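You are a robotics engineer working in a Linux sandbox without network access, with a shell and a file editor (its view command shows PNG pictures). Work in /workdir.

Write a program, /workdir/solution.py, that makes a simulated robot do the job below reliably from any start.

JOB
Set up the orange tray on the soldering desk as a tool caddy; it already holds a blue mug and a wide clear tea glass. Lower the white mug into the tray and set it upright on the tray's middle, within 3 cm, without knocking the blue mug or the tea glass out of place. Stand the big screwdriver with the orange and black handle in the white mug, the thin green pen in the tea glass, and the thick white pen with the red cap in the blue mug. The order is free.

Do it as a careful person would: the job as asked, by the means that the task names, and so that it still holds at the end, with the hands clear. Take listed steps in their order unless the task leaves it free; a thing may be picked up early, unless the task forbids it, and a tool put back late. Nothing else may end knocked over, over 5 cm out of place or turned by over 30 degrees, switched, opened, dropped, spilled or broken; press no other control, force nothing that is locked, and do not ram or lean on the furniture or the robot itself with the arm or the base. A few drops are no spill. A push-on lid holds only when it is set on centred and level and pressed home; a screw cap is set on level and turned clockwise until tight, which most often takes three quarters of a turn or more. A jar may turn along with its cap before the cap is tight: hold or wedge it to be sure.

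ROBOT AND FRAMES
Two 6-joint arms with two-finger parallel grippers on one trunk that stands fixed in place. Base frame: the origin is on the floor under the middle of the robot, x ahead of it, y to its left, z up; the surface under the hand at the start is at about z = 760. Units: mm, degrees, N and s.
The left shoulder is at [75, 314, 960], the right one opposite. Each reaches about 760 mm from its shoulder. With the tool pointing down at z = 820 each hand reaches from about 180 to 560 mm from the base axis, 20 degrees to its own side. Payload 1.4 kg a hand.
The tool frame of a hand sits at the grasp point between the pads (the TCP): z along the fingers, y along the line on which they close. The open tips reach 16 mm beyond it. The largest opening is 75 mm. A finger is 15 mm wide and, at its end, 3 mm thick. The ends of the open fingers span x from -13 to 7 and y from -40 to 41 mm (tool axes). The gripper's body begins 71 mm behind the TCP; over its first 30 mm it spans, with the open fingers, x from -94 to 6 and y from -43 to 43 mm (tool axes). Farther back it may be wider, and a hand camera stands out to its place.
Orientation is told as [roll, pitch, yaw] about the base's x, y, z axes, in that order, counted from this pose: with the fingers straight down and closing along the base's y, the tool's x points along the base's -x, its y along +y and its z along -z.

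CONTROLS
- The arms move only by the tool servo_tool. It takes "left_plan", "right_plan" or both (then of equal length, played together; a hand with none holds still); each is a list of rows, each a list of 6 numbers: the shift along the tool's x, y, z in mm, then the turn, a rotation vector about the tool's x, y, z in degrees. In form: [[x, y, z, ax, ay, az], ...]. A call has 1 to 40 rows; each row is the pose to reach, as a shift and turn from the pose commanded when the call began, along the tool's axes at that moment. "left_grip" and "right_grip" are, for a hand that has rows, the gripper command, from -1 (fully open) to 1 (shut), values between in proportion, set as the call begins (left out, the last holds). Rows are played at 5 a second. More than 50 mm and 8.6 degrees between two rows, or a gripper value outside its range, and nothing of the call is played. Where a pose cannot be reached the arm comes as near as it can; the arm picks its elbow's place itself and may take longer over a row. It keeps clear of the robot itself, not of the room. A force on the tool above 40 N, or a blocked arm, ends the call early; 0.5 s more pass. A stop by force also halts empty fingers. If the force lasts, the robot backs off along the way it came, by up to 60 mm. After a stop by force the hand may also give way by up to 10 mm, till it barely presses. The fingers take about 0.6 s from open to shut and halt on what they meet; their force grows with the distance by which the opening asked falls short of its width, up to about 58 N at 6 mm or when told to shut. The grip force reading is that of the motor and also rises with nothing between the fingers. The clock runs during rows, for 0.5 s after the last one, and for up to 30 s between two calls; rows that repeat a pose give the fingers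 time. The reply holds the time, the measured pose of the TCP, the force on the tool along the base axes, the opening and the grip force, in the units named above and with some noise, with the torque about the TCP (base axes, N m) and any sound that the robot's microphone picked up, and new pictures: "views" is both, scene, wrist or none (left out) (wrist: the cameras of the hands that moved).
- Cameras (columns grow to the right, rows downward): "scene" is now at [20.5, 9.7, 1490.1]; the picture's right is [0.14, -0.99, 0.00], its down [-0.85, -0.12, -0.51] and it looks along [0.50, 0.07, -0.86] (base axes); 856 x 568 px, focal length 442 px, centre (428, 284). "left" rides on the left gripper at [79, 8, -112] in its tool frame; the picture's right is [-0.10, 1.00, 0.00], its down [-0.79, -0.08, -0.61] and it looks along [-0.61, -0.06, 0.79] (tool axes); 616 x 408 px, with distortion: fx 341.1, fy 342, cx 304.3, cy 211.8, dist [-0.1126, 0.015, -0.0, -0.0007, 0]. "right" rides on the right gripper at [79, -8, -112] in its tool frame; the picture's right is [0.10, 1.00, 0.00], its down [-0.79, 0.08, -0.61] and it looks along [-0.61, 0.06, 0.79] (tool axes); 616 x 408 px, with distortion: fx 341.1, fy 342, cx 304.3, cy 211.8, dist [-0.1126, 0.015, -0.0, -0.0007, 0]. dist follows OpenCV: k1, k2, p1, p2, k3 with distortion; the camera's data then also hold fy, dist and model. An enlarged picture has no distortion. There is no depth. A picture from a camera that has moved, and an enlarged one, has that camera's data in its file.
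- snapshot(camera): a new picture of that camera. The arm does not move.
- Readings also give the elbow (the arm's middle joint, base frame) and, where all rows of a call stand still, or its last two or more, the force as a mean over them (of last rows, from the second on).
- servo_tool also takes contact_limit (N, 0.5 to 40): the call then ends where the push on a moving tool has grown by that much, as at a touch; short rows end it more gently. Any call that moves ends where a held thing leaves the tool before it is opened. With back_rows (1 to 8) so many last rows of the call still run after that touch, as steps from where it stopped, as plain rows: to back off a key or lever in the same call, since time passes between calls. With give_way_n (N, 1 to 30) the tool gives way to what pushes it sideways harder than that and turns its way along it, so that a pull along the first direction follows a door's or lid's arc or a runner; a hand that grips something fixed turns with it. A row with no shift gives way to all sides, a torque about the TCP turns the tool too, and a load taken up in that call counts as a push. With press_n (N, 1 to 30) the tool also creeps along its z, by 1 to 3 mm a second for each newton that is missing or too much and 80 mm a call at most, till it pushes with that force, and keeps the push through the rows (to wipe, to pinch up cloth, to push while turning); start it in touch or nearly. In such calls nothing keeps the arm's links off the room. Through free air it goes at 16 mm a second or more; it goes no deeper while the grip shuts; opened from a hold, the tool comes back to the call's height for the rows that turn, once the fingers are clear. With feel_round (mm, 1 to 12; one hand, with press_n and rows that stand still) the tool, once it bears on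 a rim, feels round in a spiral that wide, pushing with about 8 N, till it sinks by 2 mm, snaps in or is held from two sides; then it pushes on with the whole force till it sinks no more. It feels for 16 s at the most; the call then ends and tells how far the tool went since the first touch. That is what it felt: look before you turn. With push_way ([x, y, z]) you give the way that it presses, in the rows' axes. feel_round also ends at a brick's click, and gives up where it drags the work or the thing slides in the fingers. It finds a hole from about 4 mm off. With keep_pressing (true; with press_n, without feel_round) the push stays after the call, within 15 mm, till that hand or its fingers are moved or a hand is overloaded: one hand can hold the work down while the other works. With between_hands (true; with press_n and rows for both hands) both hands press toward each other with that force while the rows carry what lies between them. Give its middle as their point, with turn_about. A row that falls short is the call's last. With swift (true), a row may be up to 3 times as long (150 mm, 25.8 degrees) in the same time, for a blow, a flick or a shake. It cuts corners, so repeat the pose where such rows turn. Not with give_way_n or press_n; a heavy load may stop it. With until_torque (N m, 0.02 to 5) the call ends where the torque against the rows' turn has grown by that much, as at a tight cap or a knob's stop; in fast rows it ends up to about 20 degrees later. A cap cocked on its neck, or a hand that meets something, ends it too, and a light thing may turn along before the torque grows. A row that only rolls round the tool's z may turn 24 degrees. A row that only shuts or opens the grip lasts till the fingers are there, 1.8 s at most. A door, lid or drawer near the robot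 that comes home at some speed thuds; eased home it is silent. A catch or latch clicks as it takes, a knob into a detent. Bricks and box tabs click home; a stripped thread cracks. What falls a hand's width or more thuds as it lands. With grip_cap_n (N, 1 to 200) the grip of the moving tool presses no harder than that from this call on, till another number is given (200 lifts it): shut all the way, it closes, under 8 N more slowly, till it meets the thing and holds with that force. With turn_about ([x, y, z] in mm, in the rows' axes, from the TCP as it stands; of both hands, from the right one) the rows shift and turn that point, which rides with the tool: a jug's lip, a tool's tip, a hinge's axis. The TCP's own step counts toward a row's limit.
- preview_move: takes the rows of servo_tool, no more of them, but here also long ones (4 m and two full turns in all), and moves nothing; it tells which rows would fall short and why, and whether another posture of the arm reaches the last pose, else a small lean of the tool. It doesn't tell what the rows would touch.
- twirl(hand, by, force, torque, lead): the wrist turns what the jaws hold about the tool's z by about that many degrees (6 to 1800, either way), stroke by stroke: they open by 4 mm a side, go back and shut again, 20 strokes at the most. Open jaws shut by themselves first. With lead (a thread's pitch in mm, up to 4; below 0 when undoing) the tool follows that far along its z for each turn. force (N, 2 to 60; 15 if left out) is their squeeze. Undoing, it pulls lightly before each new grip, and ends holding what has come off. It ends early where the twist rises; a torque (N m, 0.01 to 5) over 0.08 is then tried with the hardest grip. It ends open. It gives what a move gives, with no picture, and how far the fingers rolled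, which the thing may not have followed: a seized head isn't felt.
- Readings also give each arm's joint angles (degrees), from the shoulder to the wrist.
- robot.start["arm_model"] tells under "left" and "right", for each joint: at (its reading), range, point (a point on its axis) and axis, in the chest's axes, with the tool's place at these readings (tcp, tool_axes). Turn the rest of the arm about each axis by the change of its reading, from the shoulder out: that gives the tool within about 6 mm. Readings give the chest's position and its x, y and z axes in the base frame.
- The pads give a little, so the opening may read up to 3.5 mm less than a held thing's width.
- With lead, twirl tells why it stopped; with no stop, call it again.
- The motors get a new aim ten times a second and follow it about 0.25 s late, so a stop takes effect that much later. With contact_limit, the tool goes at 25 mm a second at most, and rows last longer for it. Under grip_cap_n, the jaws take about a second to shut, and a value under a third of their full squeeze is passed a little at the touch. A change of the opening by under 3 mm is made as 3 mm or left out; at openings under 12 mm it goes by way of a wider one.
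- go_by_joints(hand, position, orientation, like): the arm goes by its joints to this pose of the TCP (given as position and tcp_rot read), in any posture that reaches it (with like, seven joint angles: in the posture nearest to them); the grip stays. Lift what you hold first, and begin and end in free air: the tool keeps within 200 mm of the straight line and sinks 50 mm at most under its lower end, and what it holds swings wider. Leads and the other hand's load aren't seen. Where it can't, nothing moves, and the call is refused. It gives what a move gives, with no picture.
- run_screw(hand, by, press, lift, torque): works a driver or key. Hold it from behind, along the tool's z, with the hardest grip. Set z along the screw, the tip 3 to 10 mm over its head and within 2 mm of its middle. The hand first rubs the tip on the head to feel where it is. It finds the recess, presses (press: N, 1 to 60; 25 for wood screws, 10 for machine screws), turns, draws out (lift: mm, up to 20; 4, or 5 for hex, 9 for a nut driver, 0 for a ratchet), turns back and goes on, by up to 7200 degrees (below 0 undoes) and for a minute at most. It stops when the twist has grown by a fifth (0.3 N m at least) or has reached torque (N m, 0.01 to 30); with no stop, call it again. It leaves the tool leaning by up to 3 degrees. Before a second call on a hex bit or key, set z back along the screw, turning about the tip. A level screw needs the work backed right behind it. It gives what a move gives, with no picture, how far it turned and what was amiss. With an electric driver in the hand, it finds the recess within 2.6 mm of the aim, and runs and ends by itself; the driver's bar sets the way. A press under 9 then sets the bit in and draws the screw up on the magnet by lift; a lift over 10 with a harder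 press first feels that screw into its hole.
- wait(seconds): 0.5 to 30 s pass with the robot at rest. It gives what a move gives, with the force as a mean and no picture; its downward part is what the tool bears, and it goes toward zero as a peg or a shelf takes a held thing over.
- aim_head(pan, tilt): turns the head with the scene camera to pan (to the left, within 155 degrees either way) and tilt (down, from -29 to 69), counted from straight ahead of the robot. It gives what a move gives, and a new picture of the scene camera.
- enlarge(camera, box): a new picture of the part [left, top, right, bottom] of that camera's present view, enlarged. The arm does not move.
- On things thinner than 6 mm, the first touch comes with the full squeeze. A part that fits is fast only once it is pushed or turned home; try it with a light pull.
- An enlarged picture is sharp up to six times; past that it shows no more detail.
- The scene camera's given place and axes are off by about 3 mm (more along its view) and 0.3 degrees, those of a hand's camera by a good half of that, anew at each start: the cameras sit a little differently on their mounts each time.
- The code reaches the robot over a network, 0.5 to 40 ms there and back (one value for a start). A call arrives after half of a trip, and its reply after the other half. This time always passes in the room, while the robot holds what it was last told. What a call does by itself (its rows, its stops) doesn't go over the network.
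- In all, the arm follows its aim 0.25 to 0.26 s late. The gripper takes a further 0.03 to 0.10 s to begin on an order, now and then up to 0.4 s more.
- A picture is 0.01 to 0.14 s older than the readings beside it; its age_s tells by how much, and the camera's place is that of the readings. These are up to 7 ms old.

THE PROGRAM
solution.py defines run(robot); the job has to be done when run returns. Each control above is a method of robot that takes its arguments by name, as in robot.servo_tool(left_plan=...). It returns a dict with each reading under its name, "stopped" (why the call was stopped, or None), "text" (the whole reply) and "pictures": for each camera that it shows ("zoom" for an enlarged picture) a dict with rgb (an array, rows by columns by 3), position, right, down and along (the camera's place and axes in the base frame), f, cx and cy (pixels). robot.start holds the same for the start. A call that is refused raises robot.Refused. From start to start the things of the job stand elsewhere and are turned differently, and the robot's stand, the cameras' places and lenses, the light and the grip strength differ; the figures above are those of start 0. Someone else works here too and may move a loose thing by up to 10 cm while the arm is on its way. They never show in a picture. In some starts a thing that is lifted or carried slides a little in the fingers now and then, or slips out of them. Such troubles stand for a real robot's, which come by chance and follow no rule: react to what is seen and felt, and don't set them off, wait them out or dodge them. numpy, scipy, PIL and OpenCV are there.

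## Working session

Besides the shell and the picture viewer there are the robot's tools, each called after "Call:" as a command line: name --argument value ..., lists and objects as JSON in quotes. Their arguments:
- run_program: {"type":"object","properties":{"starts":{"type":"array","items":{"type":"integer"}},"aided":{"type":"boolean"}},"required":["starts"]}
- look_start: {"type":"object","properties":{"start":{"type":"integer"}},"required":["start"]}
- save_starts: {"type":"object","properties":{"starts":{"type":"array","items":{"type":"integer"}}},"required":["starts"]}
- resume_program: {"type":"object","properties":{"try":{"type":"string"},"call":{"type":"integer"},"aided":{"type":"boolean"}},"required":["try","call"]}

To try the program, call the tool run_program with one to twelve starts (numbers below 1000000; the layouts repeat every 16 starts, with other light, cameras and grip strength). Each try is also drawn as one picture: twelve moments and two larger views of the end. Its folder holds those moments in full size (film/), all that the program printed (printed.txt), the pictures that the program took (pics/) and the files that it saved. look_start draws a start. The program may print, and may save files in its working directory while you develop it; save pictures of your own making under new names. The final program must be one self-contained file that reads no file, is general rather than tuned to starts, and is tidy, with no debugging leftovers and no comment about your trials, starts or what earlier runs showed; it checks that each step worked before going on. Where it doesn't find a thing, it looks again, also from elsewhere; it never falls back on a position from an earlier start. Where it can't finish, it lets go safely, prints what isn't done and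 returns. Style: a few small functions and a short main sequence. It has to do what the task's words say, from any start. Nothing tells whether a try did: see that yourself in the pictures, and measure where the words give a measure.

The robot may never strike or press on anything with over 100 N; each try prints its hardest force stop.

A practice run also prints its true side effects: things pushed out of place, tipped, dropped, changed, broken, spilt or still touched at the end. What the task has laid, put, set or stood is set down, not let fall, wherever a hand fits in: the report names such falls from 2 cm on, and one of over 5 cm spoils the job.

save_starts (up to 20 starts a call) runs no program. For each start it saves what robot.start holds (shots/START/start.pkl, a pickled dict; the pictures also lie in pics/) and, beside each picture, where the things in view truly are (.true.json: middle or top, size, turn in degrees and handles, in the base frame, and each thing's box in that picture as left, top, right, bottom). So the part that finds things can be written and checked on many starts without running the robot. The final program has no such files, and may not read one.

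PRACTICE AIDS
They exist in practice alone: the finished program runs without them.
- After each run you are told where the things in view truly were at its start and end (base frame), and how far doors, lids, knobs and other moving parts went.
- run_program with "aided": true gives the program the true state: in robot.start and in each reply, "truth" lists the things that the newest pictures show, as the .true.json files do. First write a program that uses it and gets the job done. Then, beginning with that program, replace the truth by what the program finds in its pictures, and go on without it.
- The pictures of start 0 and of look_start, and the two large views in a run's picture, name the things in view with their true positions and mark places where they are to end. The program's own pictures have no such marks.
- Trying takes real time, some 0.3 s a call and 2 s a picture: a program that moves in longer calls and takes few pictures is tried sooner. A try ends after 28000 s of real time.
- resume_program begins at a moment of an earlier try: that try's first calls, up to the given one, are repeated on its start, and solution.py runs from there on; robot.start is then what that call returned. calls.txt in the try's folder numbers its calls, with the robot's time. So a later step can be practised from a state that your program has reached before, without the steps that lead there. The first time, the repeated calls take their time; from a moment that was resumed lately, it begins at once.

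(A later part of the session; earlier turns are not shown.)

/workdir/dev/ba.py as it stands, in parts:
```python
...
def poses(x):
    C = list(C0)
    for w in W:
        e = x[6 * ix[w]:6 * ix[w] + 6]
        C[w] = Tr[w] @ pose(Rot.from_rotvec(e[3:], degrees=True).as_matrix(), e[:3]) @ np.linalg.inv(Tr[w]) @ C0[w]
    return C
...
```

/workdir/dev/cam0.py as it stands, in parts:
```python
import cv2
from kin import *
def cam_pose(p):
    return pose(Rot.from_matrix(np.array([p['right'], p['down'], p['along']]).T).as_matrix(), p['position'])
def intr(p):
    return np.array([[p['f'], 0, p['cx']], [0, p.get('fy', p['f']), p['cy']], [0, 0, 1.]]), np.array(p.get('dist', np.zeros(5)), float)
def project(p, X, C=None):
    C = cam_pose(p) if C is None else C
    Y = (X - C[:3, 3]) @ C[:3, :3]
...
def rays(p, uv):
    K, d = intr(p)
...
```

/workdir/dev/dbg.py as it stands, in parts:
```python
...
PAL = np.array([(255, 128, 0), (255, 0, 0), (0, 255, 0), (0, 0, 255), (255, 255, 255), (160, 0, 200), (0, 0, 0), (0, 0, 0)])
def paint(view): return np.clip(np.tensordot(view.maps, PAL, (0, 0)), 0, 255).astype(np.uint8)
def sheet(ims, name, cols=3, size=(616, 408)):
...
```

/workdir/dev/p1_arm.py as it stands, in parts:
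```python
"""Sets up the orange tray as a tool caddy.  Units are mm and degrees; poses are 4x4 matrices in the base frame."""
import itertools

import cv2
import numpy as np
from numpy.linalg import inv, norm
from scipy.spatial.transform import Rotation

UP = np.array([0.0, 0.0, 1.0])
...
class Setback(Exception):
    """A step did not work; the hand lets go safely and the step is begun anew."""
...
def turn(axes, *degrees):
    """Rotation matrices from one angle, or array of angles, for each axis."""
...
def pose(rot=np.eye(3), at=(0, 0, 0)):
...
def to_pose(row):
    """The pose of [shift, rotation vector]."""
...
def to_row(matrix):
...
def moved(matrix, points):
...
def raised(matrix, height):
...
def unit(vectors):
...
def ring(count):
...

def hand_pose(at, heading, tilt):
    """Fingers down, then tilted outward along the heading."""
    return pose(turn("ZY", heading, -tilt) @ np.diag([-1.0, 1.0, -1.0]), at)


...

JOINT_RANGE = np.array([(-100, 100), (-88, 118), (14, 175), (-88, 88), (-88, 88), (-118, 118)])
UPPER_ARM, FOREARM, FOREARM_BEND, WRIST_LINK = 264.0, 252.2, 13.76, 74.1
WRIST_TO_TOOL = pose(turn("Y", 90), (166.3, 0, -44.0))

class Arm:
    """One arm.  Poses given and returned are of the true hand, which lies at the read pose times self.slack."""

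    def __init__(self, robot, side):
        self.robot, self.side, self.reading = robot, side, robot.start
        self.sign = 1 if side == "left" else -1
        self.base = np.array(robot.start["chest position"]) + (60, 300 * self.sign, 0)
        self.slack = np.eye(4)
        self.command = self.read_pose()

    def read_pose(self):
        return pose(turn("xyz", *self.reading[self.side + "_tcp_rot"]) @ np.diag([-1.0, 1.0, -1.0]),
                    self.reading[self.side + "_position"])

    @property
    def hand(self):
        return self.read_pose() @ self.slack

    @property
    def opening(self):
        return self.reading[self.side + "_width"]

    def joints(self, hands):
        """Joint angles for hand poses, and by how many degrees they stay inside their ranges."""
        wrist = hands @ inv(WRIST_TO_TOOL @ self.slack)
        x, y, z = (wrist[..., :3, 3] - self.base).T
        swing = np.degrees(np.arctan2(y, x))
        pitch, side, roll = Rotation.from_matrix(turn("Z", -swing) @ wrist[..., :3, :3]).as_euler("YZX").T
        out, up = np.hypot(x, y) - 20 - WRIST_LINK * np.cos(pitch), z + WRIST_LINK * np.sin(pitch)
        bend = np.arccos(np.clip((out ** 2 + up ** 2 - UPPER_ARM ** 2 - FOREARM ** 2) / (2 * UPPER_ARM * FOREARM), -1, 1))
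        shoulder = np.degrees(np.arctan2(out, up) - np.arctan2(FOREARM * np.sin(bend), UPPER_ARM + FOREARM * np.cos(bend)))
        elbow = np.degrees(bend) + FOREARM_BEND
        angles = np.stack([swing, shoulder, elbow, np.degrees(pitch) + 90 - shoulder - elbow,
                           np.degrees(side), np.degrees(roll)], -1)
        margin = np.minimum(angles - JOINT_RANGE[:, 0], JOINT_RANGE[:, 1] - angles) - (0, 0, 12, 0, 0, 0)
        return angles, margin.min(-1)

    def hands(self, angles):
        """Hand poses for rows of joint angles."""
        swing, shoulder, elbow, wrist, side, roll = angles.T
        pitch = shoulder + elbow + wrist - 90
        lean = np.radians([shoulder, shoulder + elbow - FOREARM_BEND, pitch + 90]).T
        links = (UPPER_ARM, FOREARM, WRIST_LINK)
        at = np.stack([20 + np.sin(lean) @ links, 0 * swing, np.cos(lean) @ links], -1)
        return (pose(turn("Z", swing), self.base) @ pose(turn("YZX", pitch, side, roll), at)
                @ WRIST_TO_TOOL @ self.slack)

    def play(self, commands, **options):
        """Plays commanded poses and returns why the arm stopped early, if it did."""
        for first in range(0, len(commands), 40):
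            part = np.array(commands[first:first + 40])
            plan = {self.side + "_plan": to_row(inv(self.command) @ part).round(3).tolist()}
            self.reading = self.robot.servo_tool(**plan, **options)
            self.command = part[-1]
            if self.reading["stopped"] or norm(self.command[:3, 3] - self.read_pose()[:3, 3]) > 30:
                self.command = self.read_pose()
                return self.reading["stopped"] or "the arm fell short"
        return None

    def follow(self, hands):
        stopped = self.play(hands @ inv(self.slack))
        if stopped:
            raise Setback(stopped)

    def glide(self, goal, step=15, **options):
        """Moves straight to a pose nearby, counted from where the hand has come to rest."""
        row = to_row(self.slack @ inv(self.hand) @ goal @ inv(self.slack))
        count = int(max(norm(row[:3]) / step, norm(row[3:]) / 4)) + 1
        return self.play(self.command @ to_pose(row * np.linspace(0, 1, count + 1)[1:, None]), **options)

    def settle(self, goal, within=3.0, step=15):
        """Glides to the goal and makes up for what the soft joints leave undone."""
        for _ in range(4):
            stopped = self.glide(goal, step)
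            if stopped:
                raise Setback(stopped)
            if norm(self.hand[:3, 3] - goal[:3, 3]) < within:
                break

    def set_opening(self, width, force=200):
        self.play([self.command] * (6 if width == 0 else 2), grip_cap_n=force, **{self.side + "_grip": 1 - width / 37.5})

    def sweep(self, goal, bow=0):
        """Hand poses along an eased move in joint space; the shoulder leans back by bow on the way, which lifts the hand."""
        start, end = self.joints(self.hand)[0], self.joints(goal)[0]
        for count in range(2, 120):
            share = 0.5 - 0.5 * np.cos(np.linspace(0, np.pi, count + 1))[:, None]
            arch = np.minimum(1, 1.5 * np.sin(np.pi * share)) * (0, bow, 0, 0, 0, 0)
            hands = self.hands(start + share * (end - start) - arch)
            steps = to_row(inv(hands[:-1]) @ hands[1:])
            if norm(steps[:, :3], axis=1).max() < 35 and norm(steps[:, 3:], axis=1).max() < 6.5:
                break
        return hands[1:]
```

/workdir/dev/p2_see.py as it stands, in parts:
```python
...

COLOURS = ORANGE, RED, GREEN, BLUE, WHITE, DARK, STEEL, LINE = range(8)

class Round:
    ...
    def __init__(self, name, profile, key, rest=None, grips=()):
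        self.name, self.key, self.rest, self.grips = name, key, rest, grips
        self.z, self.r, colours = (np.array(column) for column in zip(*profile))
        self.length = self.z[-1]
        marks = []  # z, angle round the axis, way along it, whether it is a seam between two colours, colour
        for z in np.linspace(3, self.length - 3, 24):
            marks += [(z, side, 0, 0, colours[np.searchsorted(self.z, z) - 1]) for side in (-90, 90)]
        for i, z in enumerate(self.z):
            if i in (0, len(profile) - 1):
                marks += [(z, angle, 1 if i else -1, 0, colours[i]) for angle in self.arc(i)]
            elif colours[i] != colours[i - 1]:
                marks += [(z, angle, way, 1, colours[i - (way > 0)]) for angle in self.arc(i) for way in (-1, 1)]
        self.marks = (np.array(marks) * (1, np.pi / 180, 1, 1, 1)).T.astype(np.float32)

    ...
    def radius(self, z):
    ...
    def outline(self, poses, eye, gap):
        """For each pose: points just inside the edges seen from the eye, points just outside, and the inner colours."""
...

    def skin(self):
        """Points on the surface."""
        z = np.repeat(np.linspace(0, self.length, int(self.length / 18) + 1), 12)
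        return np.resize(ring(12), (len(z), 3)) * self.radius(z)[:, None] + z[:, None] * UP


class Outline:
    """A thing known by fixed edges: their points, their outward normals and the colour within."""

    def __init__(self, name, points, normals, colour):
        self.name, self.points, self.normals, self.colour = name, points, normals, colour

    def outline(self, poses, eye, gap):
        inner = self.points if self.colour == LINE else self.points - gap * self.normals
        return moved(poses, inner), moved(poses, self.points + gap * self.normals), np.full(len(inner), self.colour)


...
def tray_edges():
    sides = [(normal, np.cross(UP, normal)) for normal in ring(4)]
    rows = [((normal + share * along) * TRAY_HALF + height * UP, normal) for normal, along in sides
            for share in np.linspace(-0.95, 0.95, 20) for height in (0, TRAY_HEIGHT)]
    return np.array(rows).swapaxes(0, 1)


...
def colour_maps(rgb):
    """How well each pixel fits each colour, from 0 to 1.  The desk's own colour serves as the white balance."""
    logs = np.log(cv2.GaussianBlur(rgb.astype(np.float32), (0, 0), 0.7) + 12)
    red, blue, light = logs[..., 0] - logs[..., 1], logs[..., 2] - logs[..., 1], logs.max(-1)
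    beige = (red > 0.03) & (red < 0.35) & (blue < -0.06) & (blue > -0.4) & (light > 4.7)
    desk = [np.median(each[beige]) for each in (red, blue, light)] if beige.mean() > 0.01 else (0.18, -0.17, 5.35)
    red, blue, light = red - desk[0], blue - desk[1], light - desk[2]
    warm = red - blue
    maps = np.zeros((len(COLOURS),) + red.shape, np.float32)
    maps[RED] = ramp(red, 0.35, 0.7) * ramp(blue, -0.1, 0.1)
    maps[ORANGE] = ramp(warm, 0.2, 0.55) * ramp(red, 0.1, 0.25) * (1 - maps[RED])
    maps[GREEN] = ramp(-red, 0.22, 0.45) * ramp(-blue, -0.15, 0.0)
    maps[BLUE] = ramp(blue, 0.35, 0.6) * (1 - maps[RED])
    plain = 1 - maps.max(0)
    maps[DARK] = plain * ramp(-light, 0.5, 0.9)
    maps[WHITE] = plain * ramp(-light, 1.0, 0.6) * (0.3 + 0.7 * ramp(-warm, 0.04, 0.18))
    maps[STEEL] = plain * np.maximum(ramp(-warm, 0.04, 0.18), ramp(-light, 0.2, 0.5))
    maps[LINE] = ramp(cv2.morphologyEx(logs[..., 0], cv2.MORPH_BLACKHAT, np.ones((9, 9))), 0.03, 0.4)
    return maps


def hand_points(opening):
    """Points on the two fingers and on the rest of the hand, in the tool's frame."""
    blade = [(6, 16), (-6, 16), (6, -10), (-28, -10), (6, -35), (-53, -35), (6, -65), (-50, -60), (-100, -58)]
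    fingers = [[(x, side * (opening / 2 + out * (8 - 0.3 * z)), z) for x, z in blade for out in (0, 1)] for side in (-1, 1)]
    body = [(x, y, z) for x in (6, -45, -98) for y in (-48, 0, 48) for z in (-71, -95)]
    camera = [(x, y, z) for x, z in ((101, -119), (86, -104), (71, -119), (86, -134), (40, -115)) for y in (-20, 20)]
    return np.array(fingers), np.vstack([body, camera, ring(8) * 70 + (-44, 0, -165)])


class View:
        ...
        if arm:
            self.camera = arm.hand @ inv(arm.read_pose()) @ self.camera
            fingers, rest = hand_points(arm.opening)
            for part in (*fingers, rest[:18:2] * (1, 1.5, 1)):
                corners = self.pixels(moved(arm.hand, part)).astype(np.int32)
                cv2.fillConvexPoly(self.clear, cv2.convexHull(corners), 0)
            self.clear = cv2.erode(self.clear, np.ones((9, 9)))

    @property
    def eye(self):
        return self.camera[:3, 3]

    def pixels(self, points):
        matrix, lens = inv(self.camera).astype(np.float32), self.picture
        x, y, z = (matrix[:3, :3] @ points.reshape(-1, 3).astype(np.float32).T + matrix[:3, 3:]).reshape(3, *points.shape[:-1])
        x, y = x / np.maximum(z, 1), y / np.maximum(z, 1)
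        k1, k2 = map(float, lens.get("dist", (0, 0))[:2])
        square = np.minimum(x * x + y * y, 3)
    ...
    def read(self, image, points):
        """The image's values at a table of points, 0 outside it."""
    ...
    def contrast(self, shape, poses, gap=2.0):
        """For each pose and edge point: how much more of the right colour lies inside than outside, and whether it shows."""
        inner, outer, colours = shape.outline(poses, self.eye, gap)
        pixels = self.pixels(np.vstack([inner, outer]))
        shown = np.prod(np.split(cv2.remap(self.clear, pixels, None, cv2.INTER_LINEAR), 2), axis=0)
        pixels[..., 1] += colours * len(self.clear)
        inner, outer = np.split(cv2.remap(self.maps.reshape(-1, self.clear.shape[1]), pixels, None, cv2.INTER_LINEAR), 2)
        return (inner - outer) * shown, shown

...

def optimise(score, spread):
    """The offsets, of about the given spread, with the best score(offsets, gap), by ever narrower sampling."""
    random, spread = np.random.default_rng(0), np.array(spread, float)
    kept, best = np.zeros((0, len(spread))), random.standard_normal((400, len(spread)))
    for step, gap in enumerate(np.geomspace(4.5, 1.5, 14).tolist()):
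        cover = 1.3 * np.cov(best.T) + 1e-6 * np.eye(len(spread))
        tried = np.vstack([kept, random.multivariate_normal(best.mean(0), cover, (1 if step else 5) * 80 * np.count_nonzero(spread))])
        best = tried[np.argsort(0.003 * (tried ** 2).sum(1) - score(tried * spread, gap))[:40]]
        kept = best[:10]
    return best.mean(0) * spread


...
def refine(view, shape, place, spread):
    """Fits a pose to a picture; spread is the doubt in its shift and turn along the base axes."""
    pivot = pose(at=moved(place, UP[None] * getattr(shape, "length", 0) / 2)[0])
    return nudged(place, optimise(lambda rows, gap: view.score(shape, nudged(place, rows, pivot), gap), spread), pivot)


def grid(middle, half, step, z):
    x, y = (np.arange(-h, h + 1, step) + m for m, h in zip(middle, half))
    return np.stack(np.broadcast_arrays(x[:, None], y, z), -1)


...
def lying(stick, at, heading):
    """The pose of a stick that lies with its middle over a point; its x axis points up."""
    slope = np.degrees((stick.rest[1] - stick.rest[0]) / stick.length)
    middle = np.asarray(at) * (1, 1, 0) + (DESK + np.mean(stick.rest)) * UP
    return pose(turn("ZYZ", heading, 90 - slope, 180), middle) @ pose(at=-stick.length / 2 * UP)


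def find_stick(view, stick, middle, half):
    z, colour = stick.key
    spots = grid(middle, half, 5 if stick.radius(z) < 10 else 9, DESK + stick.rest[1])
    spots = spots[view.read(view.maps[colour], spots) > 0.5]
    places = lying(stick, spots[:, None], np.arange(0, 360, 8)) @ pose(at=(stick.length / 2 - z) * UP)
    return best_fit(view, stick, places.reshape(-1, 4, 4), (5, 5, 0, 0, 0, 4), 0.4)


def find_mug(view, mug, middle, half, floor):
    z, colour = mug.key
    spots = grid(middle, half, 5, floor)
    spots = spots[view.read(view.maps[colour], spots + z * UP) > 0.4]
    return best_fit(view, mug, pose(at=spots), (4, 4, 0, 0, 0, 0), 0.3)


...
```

View /workdir/pics/a.png

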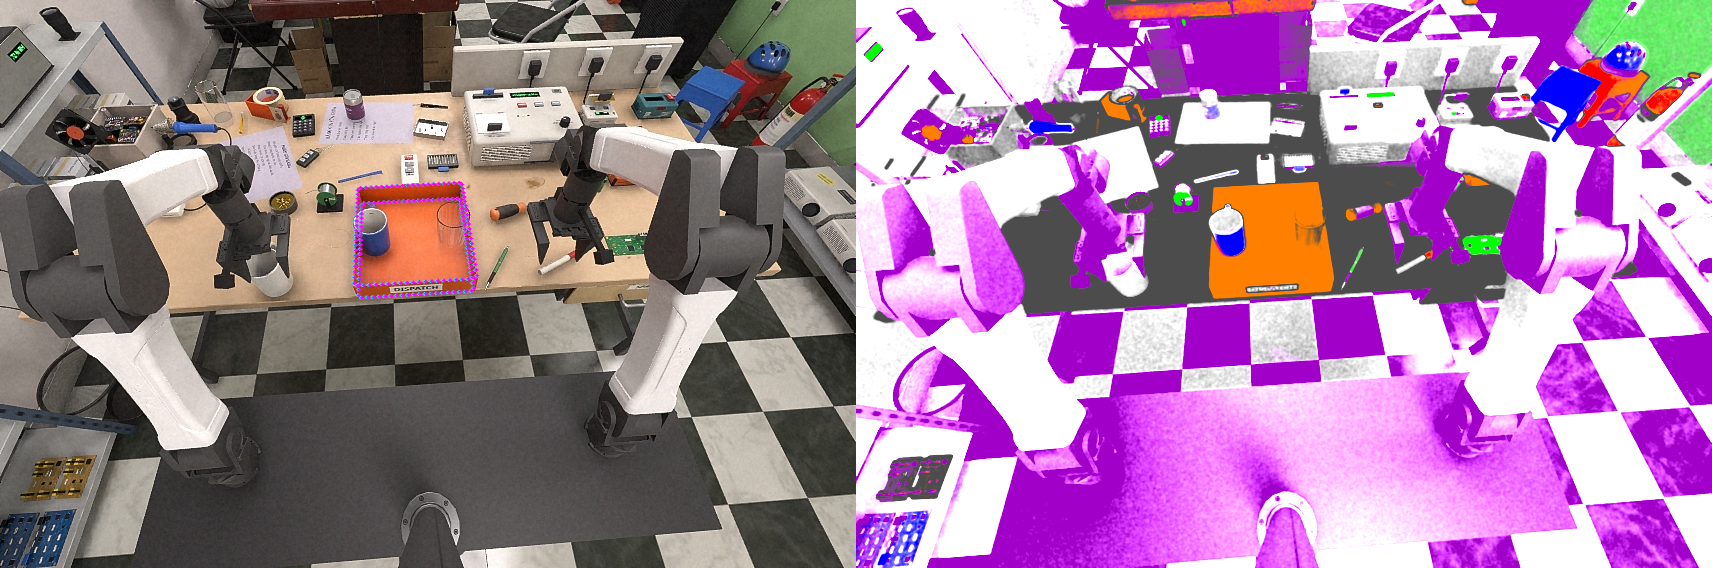

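```bash
cd /workdir/dev; export OPENBLAS_NUM_THREADS=1; sed -n 1,200p ba.py | grep -n "def \|pickle" | head -20; cat fitm.py | head -50; python - <<'E'
import pickle, numpy as np
np.set_printoptions(precision=1, suppress=True, linewidth=170)
b=pickle.load(open('../runs/003_start4/ba.pkl','rb'))
print(type(b), len(b))
for e in b[:30]: print(e[0], np.array(e[1]).round(0), e[2][:3,3].round(0), np.array(e[3]), e[4:] if len(e)>4 and np.size(e[4])<4 else '')
E
```

```text
2:import pickle, sys
6:log = pickle.load(open(sys.argv[1] + '/log.pkl', 'rb'))
27:def tri(Ca, a, Cb, b):
50:def poses(x):
56:def res(x, sc):
75:pickle.dump((log[0][1], out), open(sys.argv[1] + '/ba.pkl', 'wb'))
from kin import *
import pickle
from scipy.optimize import least_squares
np.set_printoptions(precision=2, suppress=True, linewidth=170)
def grav(k, q):
    T, P, A = k.chain(q)
    cs = [((P[1] + P[2]) / 2, 1.2, 1), ((P[2] + P[3]) / 2, 1.0, 2), (P[4], .6, 3), (P[5] * .7 + T[:3, 3] * .3, 0.9, 5)]
    return np.array([sum(np.cross(c - P[j], [0, 0, -9.81e-3 * m]) @ A[j] for c, m, n in cs if n >= j) for j in range(6)])
for s in (0, 4, 8):
    st, out = pickle.load(open(f'../runs/003_start{s}/ba.pkl', 'rb'))
    k = Kin(st, 'right'); D = [o for o in out if o[0] == 'right' and o[4] > 5]
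    G = [grav(k, o[1]) for o in D]
    print('fk vs read', np.abs([k.fk(o[1])[:3, 3] - o[2][:3, 3] for o in D]).max(0))
    for name, use in (('tool', [0] * 10 + [1] * 6), ('off', [1] * 6 + [0] * 10), ('off+flex', [1] * 10 + [0] * 6), ('all', [1] * 16)):
        use = np.array(use)
        def res(x):
            x = x * use; R = []
            for o, g in zip(D, G):
                dq = x[:6] + np.r_[0, x[6:10], 0] * g
                E = np.linalg.inv(k.fk(o[1])) @ k.fk(o[1] + dq) @ pose(Rot.from_rotvec(x[13:16], degrees=True).as_matrix(), x[10:13])
                R.append(np.r_[E[:3, 3] - o[3][:3], 3 * (Rot.from_matrix(E[:3, :3]).as_rotvec(degrees=True) - o[3][3:])])
            return np.array(R)
        x = least_squares(lambda x: np.r_[res(x).ravel(), x / np.r_[[2] * 6, [1] * 4, [4] * 3, [2] * 3]], np.zeros(16), loss='soft_l1').x
        print(s, name, x * use, 'rms', np.sqrt((res(x) ** 2).mean(0)) / [1, 1, 1, 3, 3, 3])
print(np.array(G)[::3])
<class 'tuple'> 2Traceback (most recent call last):
  File "<stdin>", line 5, in <module>
KeyError: 0
```

```bash
cd /workdir/dev; export OPENBLAS_NUM_THREADS=1; python fitm.py; cat > t8.py <<'E'
for f in ('p1_arm.py','p2_see.py','dbg.py'): exec(open(f).read())
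from scipy.optimize import least_squares
rows=[]
for s in (0,4,8):
    st,out=pickle.load(open(f'../runs/003_start{s}/ba.pkl','rb'))
    D=[o for o in out if o[0]=='right' and o[4]>5]
    print(s)
    for o in D:
        T=o[2]; E=T@to_pose(np.array(o[3]))
        print(np.array(o[1]).round(0), T[:3,3].round(0), 'tool',np.array(o[3]), 'world', E[:3,3]-T[:3,3])
    if s==4: break
E
python t8.py
```

```text
fk vs read [0.45 0.92 0.97]
0 tool [ 0.    0.    0.    0.    0.    0.    0.    0.    0.    0.    3.97 -1.66 -0.11  1.5   0.8  -1.86] rms [3.05 1.75 1.11 0.51 1.   0.46]
0 off [ 0.5   0.53 -0.6   1.41  1.45 -1.33  0.    0.    0.    0.    0.    0.    0.    0.    0.    0.  ] rms [2.56 1.88 1.22 0.42 0.91 0.48]
0 off+flex [ 0.5  -0.51 -1.66  0.7   1.42 -1.35  0.07  0.31  0.35 -0.25  0.    0.    0.    0.    0.    0.  ] rms [1.54 1.65 0.96 0.61 0.65 0.49]
0 all [ 0.18  0.81 -1.    1.64  0.45 -0.93  0.01 -0.08  0.97  0.28  1.61 -0.84  0.5   1.03 -0.73 -0.73] rms [1.33 1.62 1.03 0.32 0.47 0.43]
fk vs read [0.57 0.54 0.59]
4 tool [ 0.    0.    0.    0.    0.    0.    0.    0.    0.    0.    6.73 -6.88 -3.58  0.51  2.67  1.2 ] rms [4.88 4.43 2.5  0.79 0.99 0.39]
4 off [-1.    1.09 -2.28  4.09  0.13  0.29  0.    0.    0.    0.    0.    0.    0.    0.    0.    0.  ] rms [3.87 1.77 1.58 0.63 0.61 0.41]
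4 off+flex [-0.99  0.82 -5.15  3.52  0.15  0.3  -0.    0.62  0.44 -1.17  0.    0.    0.    0.    0.    0.  ] rms [1.27 1.96 1.54 0.29 0.36 0.36]
4 all [-0.91  0.53 -4.91  2.96  0.07  0.1   0.01  0.68  0.21 -1.19 -0.07 -0.91 -1.15  0.1   0.39  0.28] rms [1.13 1.95 1.57 0.22 0.35 0.36]
fk vs read [0.54 0.56 0.67]
8 tool [ 0.    0.    0.    0.    0.    0.    0.    0.    0.    0.    0.5  -0.27 -1.97 -0.49  0.29 -2.91] rms [2.97 3.53 2.08 0.73 0.73 0.34]
8 off [-0.02  0.5  -1.1   0.87 -0.67 -2.93  0.    0.    0.    0.    0.    0.    0.    0.    0.    0.  ] rms [3.26 2.76 2.61 0.71 0.54 0.34]
8 off+flex [-0.01 -0.56 -0.32  0.07 -0.67 -2.92  0.08 -0.09  1.15 -0.65  0.    0.    0.    0.    0.    0.  ] rms [2.14 2.34 1.65 0.86 0.41 0.34]
8 all [-0.05  0.79  0.99 -0.08 -0.81 -1.7   0.03 -0.48  1.37 -0.27  2.48 -1.25 -3.58  0.19 -0.12 -1.26] rms [1.86 2.06 1.66 0.77 0.33 0.33]
[[ 0.    8.39  5.05  0.13 -0.01  0.  ]
 [ 0.    7.83  4.67  0.18 -0.11 -0.  ]
 [ 0.    9.81  5.33  0.67 -0.01  0.  ]
 [ 0.    9.17  4.52  0.02  0.31  0.  ]
 [ 0.    8.17  5.99  1.09 -0.    0.  ]
 [ 0.   11.07  6.26  1.42 -0.   -0.  ]
 [ 0.    8.08  6.03  1.11 -0.   -0.  ]]
0
[ 0. 24. 85. 70. 90.  0.] [ 397. -297.  935.] tool [ 2.9 -2.2 -0.3  1.1  0.5 -1.7] world [-2.9 -2.2  0.3]
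[-4. 27. 98. 54. 90. 36.] [ 404. -300.  863.] tool [ 1.2 -1.3 -1.7  2.5  0.9 -2. ] world [-1.7 -0.2  1.7]
[ -7.  24. 106.  52.  90.  73.] [ 398. -301.  854.] tool [ 2.5 -2.9 -1.6  2.4 -1.2 -1.6] world [-3.3  1.9  1.7]
[  4.  26.  99.  54.  90. -35.] [ 400. -302.  864.] tool [ 7.5 -3.  -0.   0.3 -1.  -2.1] world [-3.9 -7.  -0. ]
[ 0. 28. 96. 55. 90. -1.] [ 399. -298.  864.] tool [ 2.3 -0.8 -1.3  1.1  0.7 -1.9] world [-2.3 -0.8  1.3]
[ 2. 45. 69. 66. 90.  2.] [ 472. -284.  863.] tool [ 2.9 -3.1 -0.5  1.1  0.6 -1.6] world [-2.9 -3.1  0.5]
[ 3. 34. 89. 39. 91.  3.] [ 499. -279.  854.] tool [ 4.4 -3.3 -1.2  1.2  0.9 -1.6] world [-4.6 -3.3 -0.3]
[ 9. 48. 67. 78. 92. -5.] [ 420. -250.  863.] tool [ 1.8 -2.6  0.6  1.5  0.2 -1.3] world [-1.2 -2.9 -0.1]
[-14.  35.  93.  58.  72.  74.] [ 440. -300.  856.] tool [ 2.1 -3.3  1.8  1.9 -1.6 -0.8] world [-3.3  2.5 -1. ]
[15. 24. 86. 60. 89.  1.] [ 421. -201.  927.] tool [ 4.  -2.5  0.4  1.5  0.8 -1.6] world [-3.2 -3.3 -1. ]
[35. 26. 74. 58. 90. -0.] [416. -50. 969.] tool [ 5.2 -0.6  1.6  1.8  1.2 -1.9] world [-3.2 -3.  -3.4]
[35. 16. 96. 34. 90. -0.] [422. -48. 954.] tool [ 5.9  2.  -0.6  1.7  1.4 -2.4] world [-5.4 -1.4 -2.9]
[42. 34. 71. 24. 90.  0.] [491.  88. 991.] tool [ 8.9 -1.  -0.2  1.6  1.6 -2.4] world [-3.6 -4.6 -6.8]
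[49. 47. 58. 15. 91.  0.] [488. 191. 976.] tool [11.5 -1.4  1.4  1.5  1.9 -2.6] world [ -2.   -4.3 -10.7]
[43. 37. 69. 24. 90.  0.] [492.  96. 970.] tool [ 9.3  1.9  1.6  1.5  1.7 -2.6] world [-4.8 -1.8 -8.2]
[35. 14. 96. 34. 90. -0.] [419. -51. 964.] tool [ 6.   1.6  0.2  1.7  1.3 -2.3] world [-4.9 -1.4 -3.6]
[-0. 24. 86. 70. 90. -0.] [ 396. -302.  933.] tool [ 2.5 -1.3 -0.7  1.1  0.5 -1.7] world [-2.5 -1.3  0.7]
4
[ 0. 24. 86. 70. 90.  0.] [ 395. -298.  936.] tool [ 4.2 -4.4 -7.   0.2  2.5  1.6] world [-4.2 -4.4  7. ]
[-4. 27. 98. 54. 90. 35.] [ 403. -301.  862.] tool [ 1.8 -5.1 -4.4  1.2  1.3  1.2] world [-4.6 -2.8  4.4]
[ -7.  24. 106.  52.  90.  73.] [ 399. -300.  854.] tool [-3.4 -6.5 -6.2  1.9  1.2  0.6] world [-5.7 -4.4  6.3]
[  4.  26.  99.  54.  90. -35.] [ 400. -303.  864.] tool [ 6.3 -2.4 -6.2 -1.   2.5  2. ] world [-3.5 -5.8  6.2]
[  7.  24. 105.  52.  90. -73.] [ 401. -300.  856.] tool [ 7.5  1.6 -1.1 -1.7  0.9  1.3] world [-2.8 -7.1  1.2]
[ 1. 28. 96. 55. 90. -0.] [ 399. -297.  864.] tool [ 3.7 -3.2 -7.1  0.3  2.5  1.4] world [-3.7 -3.3  7. ]
[ 2. 45. 68. 66. 90.  3.] [ 473. -283.  863.] tool [ 3.8 -6.9 -6.9  0.5  2.4  1.7] world [-3.9 -6.8  6.9]
[ 3. 33. 90. 38. 91.  3.] [ 499. -279.  854.] tool [ 5.1 -7.  -4.2  0.6  2.7  1.4] world [-6.3 -7.   2.3]
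[ 9. 48. 68. 78. 91. -5.] [ 420. -251.  864.] tool [ 6.2 -7.1 -7.1  0.   2.   1.8] world [-2.4 -8.   8.4]
[ 21.  37.  88.  61. 108. -68.] [ 440. -251.  864.] tool [ 9.5  4.6 -1.3 -0.9  2.2  1.2] world [-4.7 -8.5  4.3]
[-14.  35.  93.  58.  72.  75.] [ 440. -298.  856.] tool [-0.4 -4.2 -4.3  1.2  0.2  1.2] world [-4.2 -1.8  4. ]
[15. 23. 87. 60. 90.  1.] [ 418. -201.  928.] tool [ 6.  -8.3 -5.   0.5  3.   1.6] world [-4.5 -9.7  3.9]
[35. 27. 74. 58. 90. -0.] [418. -50. 967.] tool [ 9.  -9.8 -1.4  0.8  3.2  1.3] world [ -1.6 -13.2  -1.8]
[35. 16. 96. 34. 90. -0.] [422. -48. 956.] tool [ 9.4 -8.2 -2.   0.6  3.5  0.9] world [ -2.5 -11.9  -3.6]
[ 35.   5. 116.   9.  90.  -0.] [420. -50. 960.] tool [11.  -8.1 -1.1  0.5  3.4  0.7] world [ -1.8 -11.2  -7.7]
[42. 33. 74. 22. 90.  0.] [490.  84. 987.] tool [ 13.5 -12.   -1.5   0.7   3.6   0.8] world [  0.8 -15.3  -9.7]
[42. 37. 77. 16. 90.  0.] [492.  91. 936.] tool [ 13.7 -13.4  -1.9   0.7   3.6   0.8] world [  1.3 -16.8  -9.3]
[49. 48. 57. 16. 91.  1.] [487. 193. 976.] tool [ 16.5 -14.1  -0.3   0.7   3.9   0.6] world [  4.8 -15.8 -14.1]
[42. 37. 69. 24. 90.  0.] [493.  93. 973.] tool [ 13.8 -10.1  -0.5   0.7   3.8   0.7] world [ -0.2 -13.7 -10.2]
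[35. 14. 98. 34. 90. -0.] [415. -52. 961.] tool [ 9.6 -7.6 -1.8  0.6  3.4  0.9] world [ -2.9 -11.4  -4. ]
[ 0. 25. 84. 70. 90. -0.] [ 401. -299.  932.] tool [ 3.9 -3.4 -7.   0.2  2.4  1.3] world [-3.8 -3.4  7. ]
```

```bash
cd /workdir/dev; python - <<'E'
s=open('p1_arm.py').read()
i=s.index('class Arm:')
s=s[:i]+'''class Arm:
    """One arm.  Its joints truly stand self.offsets off their readings; poses given and returned are the true ones."""

    def __init__(self, robot, side):
        self.robot, self.side, self.reading = robot, side, robot.start
        self.sign = 1 if side == "left" else -1
        self.base = np.array(robot.start["chest position"]) + (60, 300 * self.sign, 0)
        self.offsets = np.zeros(6)
        self.command = self.read_pose()

    def joints(self, hands):
        wrist = hands @ inv(WRIST_TO_TOOL)
        x, y, z = (wrist[..., :3, 3] - self.base).T
        swing = np.degrees(np.arctan2(y, x))
        pitch, side, roll = Rotation.from_matrix(turn("Z", -swing) @ wrist[..., :3, :3]).as_euler("YZX").T
        out, up = np.hypot(x, y) - 20 - WRIST_LINK * np.cos(pitch), z + WRIST_LINK * np.sin(pitch)
        bend = np.arccos(np.clip((out ** 2 + up ** 2 - UPPER_ARM ** 2 - FOREARM ** 2) / (2 * UPPER_ARM * FOREARM), -1, 1))
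        shoulder = np.degrees(np.arctan2(out, up) - np.arctan2(FOREARM * np.sin(bend), UPPER_ARM + FOREARM * np.cos(bend)))
        elbow = np.degrees(bend) + FOREARM_BEND
        return np.stack([swing, shoulder, elbow, np.degrees(pitch) + 90 - shoulder - elbow,
                         np.degrees(side), np.degrees(roll)], -1)

    def hands(self, angles):
        swing, shoulder, elbow, wrist, side, roll = angles.T
        pitch = shoulder + elbow + wrist - 90
        lean = np.radians([shoulder, shoulder + elbow - FOREARM_BEND, pitch + 90]).T
        links = (UPPER_ARM, FOREARM, WRIST_LINK)
        at = np.stack([20 + np.sin(lean) @ links, 0 * swing, np.cos(lean) @ links], -1)
        return pose(turn("Z", swing), self.base) @ pose(turn("YZX", pitch, side, roll), at) @ WRIST_TO_TOOL

    def margin(self, hands):
        """By how many degrees the joints stay inside their ranges."""
        angles = self.joints(hands) - self.offsets
        return np.minimum(angles - JOINT_RANGE[:, 0], JOINT_RANGE[:, 1] - angles).min(-1)

    def within_reach(self, hand):
        """The pose, drawn toward the shoulder as far as is needed to reach it."""
        hands = pose(at=np.arange(0, 200, 5)[:, None] * unit((self.base - hand[:3, 3]) * (1, 1, 0))) @ hand
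        return hands[np.minimum(self.margin(hands), 3).argmax()]

    def read_pose(self):
        return pose(turn("xyz", *self.reading[self.side + "_tcp_rot"]) @ np.diag([-1.0, 1.0, -1.0]),
                    self.reading[self.side + "_position"])

    def as_read(self, hands):
        return self.hands(self.joints(hands) - self.offsets)

    @property
    def hand(self):
        return self.hands(self.joints(self.read_pose()) + self.offsets)

    @property
    def opening(self):
        return self.reading[self.side + "_width"]

    def correct(self, hand):
        """Takes note of where the hand has been seen to be."""
        self.offsets = self.joints(hand) - self.joints(self.read_pose())

    def play(self, commands, **options):
        for first in range(0, len(commands), 40):
            part = np.array(commands[first:first + 40])
            plan = {self.side + "_plan": to_row(inv(self.command) @ part).round(3).tolist()}
            self.reading = self.robot.servo_tool(**plan, **options)
            self.command = part[-1]
            if self.reading["stopped"] or norm(self.command[:3, 3] - self.read_pose()[:3, 3]) > 45:
                self.command = self.read_pose()
                raise Setback(self.reading["stopped"] or "the arm fell short")

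    def follow(self, hands):
        self.play(self.as_read(hands))

    def glide(self, goal, step=15):
        """Moves straight to a pose nearby, counted from where the hand has come to rest."""
        row = to_row(inv(self.read_pose()) @ self.as_read(goal))
        count = int(max(norm(row[:3]) / step, norm(row[3:]) / 4)) + 1
        self.play(self.command @ to_pose(row * np.linspace(0, 1, count + 1)[1:, None]))

    def settle(self, goal, within=3.0):
        """Glides to the goal and makes up for what the soft joints leave undone."""
        for _ in range(4):
            self.glide(goal)
            if norm(self.hand[:3, 3] - goal[:3, 3]) < within:
                break

    def lower(self, goal):
        """Goes down to the goal in short steps, and on till the hand is held up; returns how far above the goal that is."""
        way = self.hand[:3, 3] - goal[:3, 3]
        for height in np.arange(way[2] - 10, -35, -10):
            aim = pose(at=way * (1, 1, 0) * max(height - 15, 0) / way[2] + height * UP) @ goal
            self.glide(aim, step=6)
            lag = self.hand[2, 3] - aim[2, 3]
            if lag > 7 and height < way[2] - 15:
                self.play([raised(self.command, lag - 3)])
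                break
        return self.hand[2, 3] - goal[2, 3]

    def set_opening(self, width):
        self.play([self.command] * (7 if width == 0 else 3), **{self.side + "_grip": 1 - min(width, 75) / 37.5})

    def picture(self):
        self.play([self.command], views="wrist")
        return self.reading["pictures"][self.side]

    def sweep(self, goal, bow=0):
        """Hand poses along an eased move in joint space; the shoulder leans back by bow on the way, which lifts the hand."""
        start, end = self.joints(self.command) + self.offsets, self.joints(goal)
        for count in range(2, 120):
            share = 0.5 - 0.5 * np.cos(np.linspace(0, np.pi, count + 1))[:, None]
            arch = np.minimum(1, 1.5 * np.sin(np.pi * share)) * (0, bow, 0, 0, 0, 0)
            hands = self.hands(start + share * (end - start) - arch)
            steps = to_row(inv(hands[:-1]) @ hands[1:])
            if norm(steps[:, :3], axis=1).max() < 35 and norm(steps[:, 3:], axis=1).max() < 6.5:
                break
        return hands[1:]
'''
s=s.replace("(14, 175)","(26, 175)").replace("import itertools\n\n","").replace("from scipy.spatial.transform import Rotation","from scipy.spatial import cKDTree\nfrom scipy.spatial.transform import Rotation")
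s=s.replace('''def hand_pose(''','''def every(*choices):
    """All combinations of the choices, as one flat array for each."""
    return [each.ravel() for each in np.meshgrid(*choices)]


def hand_pose(''')
open('p1_arm.py','w').write(s)

s=open('p2_see.py').read()
s=s.replace("COLOURS = ORANGE, RED, GREEN, BLUE, WHITE, DARK, STEEL, LINE = range(8)","COLOURS = ORANGE, RED, GREEN, BLUE, WHITE, DARK, STEEL, LINE, BARE = range(9)")
s=s.replace('''        self.length = self.z[-1]
''','''        self.length = self.z[-1]
        self.skin = np.vstack([ring(int(self.radius(z)) + 3) * self.radius(z) + z * UP
                               for z in np.linspace(0, self.length, int(self.length / 7))])
''')
i=s.index("    def skin(self):"); j=s.index("class Outline:")
s=s[:i].rstrip()+"\n\n\n"+s[j:]
s=s.replace('''    def __init__(self, name, points, normals, colour):
        self.name, self.points, self.normals, self.colour = name, points, normals, colour
''','''    def __init__(self, name, points, normals, colour):
        self.name, self.points, self.normals, self.colour = name, points, normals, colour
        self.skin = np.vstack([points * (1, 1, share) for share in np.linspace(0, 1, 10)])
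''')
s=s.replace("np.linspace(-0.95, 0.95, 20) for height","np.linspace(-0.97, 0.97, 32) for height")
s=s.replace('''    return maps
''','''    maps[BARE] = (np.abs(red) < 0.16) & (warm > -0.13) & (warm < 0.3) & (light > -0.6)
    return maps
''')
i=s.index("def hand_points"); j=s.index("    @property\n    def eye")
s=s[:i]+'''def hand_parts(opening):
    """Points on the two fingers, the gripper's body, its camera and the wrist, in the tool's frame."""
    blade = [(x, z) for z, back in ((16, -6), (4, -17), (-10, -29), (-25, -42), (-42, -62), (-57, -100))
             for x in np.linspace(6, back, 2 - back // 25)]
    fingers = [np.array([(x, side * (opening / 2 + out * (8 - 0.3 * z)), z) for x, z in blade for out in (0, 1)])
               for side in (-1, 1)]
    body = np.stack(every(np.linspace(-98, 6, 5), np.linspace(-48, 48, 5), (-71, -100)), -1)
    camera = np.array([(x, y, z) for x, z in ((101, -119), (86, -104), (71, -119), (86, -134), (40, -115)) for y in (-20, 0, 20)])
    return *fingers, body, camera, np.vstack([ring(12) * 45 + (-44, 0, z) for z in (-130, -165, -200)])


class View:
    """A picture with its camera, and which of its pixels are clear of the hand."""

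    def __init__(self, picture):
        self.picture, self.maps = picture, colour_maps(picture["rgb"])
        self.camera = pose(np.array([picture["right"], picture["down"], picture["along"]]).T, picture["position"])
        self.clear = np.ones(self.maps.shape[1:], np.float32)

    def cover(self, points, rim=4):
        """A mask of what the points enclose in the picture, with a rim of some pixels."""
        corners = cv2.convexHull(np.clip(self.pixels(points), -9999, 9999).astype(np.int32))
        return cv2.dilate(cv2.fillConvexPoly(np.zeros_like(self.clear), corners, 1), np.ones((2 * rim + 1,) * 2))

    def hide(self, place, parts):
        for part in parts:
            self.clear *= 1 - self.cover(moved(place, part))
        return self

'''+s[j:]
s=s.replace('''        inner, outer, colours = shape.outline(poses, self.eye, gap)
''','''        pixel = norm(poses[0, :3, 3] - self.eye) / self.picture["f"]
        inner, outer, colours = shape.outline(poses, self.eye, float(np.hypot(gap, pixel)))
''')
s=s.replace("def optimise(score, spread):","def optimise(score, spread, blur=4.5):").replace("np.geomspace(4.5, 1.5, 14)","np.geomspace(blur, 1.2, 14)")
s=s.replace('''def grid(''','''def middle(shape, place):
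    return moved(place, shape.skin.mean(0)[None])[0]


def grid(''').replace('''    pivot = pose(at=moved(place, UP[None] * getattr(shape, "length", 0) / 2)[0])
''','''    pivot = pose(at=middle(shape, place))
''').replace("def grid(middle, half, step, z):\n    x, y = (np.arange(-h, h + 1, step) + m for m, h in zip(middle, half))","def grid(centre, half, step, z):\n    x, y = (np.arange(-h, h + 1, step) + c for c, h in zip(centre, half))")
s=s.replace("    middle = np.asarray(at) * (1, 1, 0)","    centre = np.asarray(at) * (1, 1, 0)").replace("90 - slope, 180), middle)","90 - slope, 180), centre)")
s=s.replace("stick, middle, half):","stick, centre, half):").replace("mug, middle, half, floor):","mug, centre, half, floor):").replace("grid(middle, half,","grid(centre, half,")
open('p2_see.py','w').write(s)
E
sed -i 's/np.tensordot(view.maps, PAL, (0, 0))/np.tensordot(view.maps[:8], PAL, (0, 0))/' dbg.py
sed -i '/^log=pickle/,$d' t5.py; export OPENBLAS_NUM_THREADS=1; time python t5.py
```

```text
0 tray [-5.3 -4.1] -0.0 0.47 | blu [-0.8 -2.7] 0.47 | tea [-4.6 -2.4] 0.74 | whi [ 0.6 -1.6] 0.50 | cro [-3.6 -2.4] 0.59 | pen [-3.8 -4.3] 0.52 | flu [-2.9 -3.3] 0.74 1
1 tray [-0.1 -1.6] 0.2 0.33 | blu [2.4 1.5] 0.46 | tea [ 1.1 -1.9] 0.50 | whi [ 100.6 -236.1] 0.44 | cro [ 4.1 -2.9] 0.46 | pen [ 2.4 -6.5] 0.46 | flu [ 2.5 -8.6] 0.46 1
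2 tray [-2.2  0.6] -0.2 0.40 | blu [2.  3.9] 0.50 | tea [-1.9  1. ] 0.45 | whi [1.7 6.9] 0.59 | cro [-2.2 -2.1] 0.56 | pen None | flu [-3.3 -0.1] 0.55 1
3 tray [2.8 2.3] -0.1 0.43 | blu [4.3 5. ] 0.45 | tea [1.9 2.4] 0.43 | whi [8.1 4.4] 0.50 | cro [3.8 1.7] 0.56 | pen [1.7 2.3] 0.63 | flu [3.7 2.4] 0.71 1
4 tray [13.5  2.2] 89.9 0.31 | blu [ 4.1 -3.6] 0.50 | tea [ 0.7 -5.5] 0.43 | whi [ 5.8 -3.3] 0.55 | cro None | pen None | flu None 1
5 tray [-4.3 -0.3] -0.3 0.42 | blu [-0.7  2.9] 0.45 | tea [-4.1 -0.5] 0.54 | whi [3.9 4. ] 0.49 | cro None | pen [-2.8 -0.6] 0.43 | flu [-3.5 -0.9] 0.69 1
6 tray [-0.6 -4.1] -0.0 0.50 | blu [ 2.7 -1.5] 0.62 | tea [-0.3 -2.6] 0.64 | whi [ 3.9 -1.5] 0.53 | cro None | pen [ 2.3 -3.5] 0.48 | flu [ 2.8 -4.1] 0.71 1
7 tray [ 1.  -1.8] -0.2 0.37 | blu [2.6 1.5] 0.31 | tea [ 0.9 -1.3] 0.52 | whi [ -12.  -143.2] 0.33 | cro None | pen None | flu None 1
8 tray [ 0.7 -0.1] 0.1 0.45 | blu [4.3 0.2] 0.46 | tea [2.3 0.7] 0.72 | whi [ -21.3 -271.9] 0.44 | cro [ 5.5 -0.4] 0.57 | pen [6.2 0.3] 0.61 | flu [4.3 0.6] 0.73 1
9 tray [15.   3.2] 89.7 0.35 | blu [ 6.1 -3.9] 0.57 | tea [ 1.6 -5.7] 0.37 | whi [ 8.1 -2.1] 0.56 | cro None | pen None | flu [ 1.  -6.5] 0.68 1
10 tray [-10.6  -0.9] 0.3 0.42 | blu [-7.4  0.5] 0.51 | tea [-9.1  0.3] 0.67 | whi [-7.6 -2.6] 0.56 | cro None | pen [-5.8 -1.5] 0.58 | flu [-6.4 -0.5] 0.61 1
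11 tray [-6.8  0.5] 0.0 0.42 | blu [-2.5  1.8] 0.53 | tea [-5.7  1.3] 0.51 | whi [-2.6  1.3] 0.61 | cro [-4.8  2.6] 0.53 | pen [-2.7  0.8] 0.51 | flu [-1.9  1.2] 0.67 1
12 tray [ 2.1 -0.3] -0.0 0.46 | blu [4.9 0.7] 0.50 | tea [1.2 1.7] 0.67 | whi [  22.2 -258.8] 0.49 | cro [4.8 3.8] 0.54 | pen [1.9 3.5] 0.63 | flu [5.6 3. ] 0.70 1
13 tray [26.1 10.2] -89.6 0.30 | blu [15.7  4.3] 0.45 | tea [13.3  1. ] 0.51 | whi [17.8  7.2] 0.49 | cro [17.9 -2. ] 0.55 | pen [14.6 -2.3] 0.66 | flu [15.4 -3.1] 0.71 1
14 tray [4.3 4.5] 0.2 0.38 | blu [6.7 6.1] 0.55 | tea [4.2 3.8] 0.62 | whi [5.8 7.6] 0.52 | cro None | pen [4.2 1.7] 0.68 | flu [5.1 0.3] 0.68 1
15 tray [-5.9  4.3] 0.0 0.44 | blu [-2.6  5.4] 0.52 | tea [-5.3  4.2] 0.64 | whi [-3.1  5.5] 0.60 | cro None | pen [-2.2  1.5] 0.45 | flu [-4.4  3.2] 0.74 1
real	0m22.397s
user	0m21.462s
sys	0m1.400s
```

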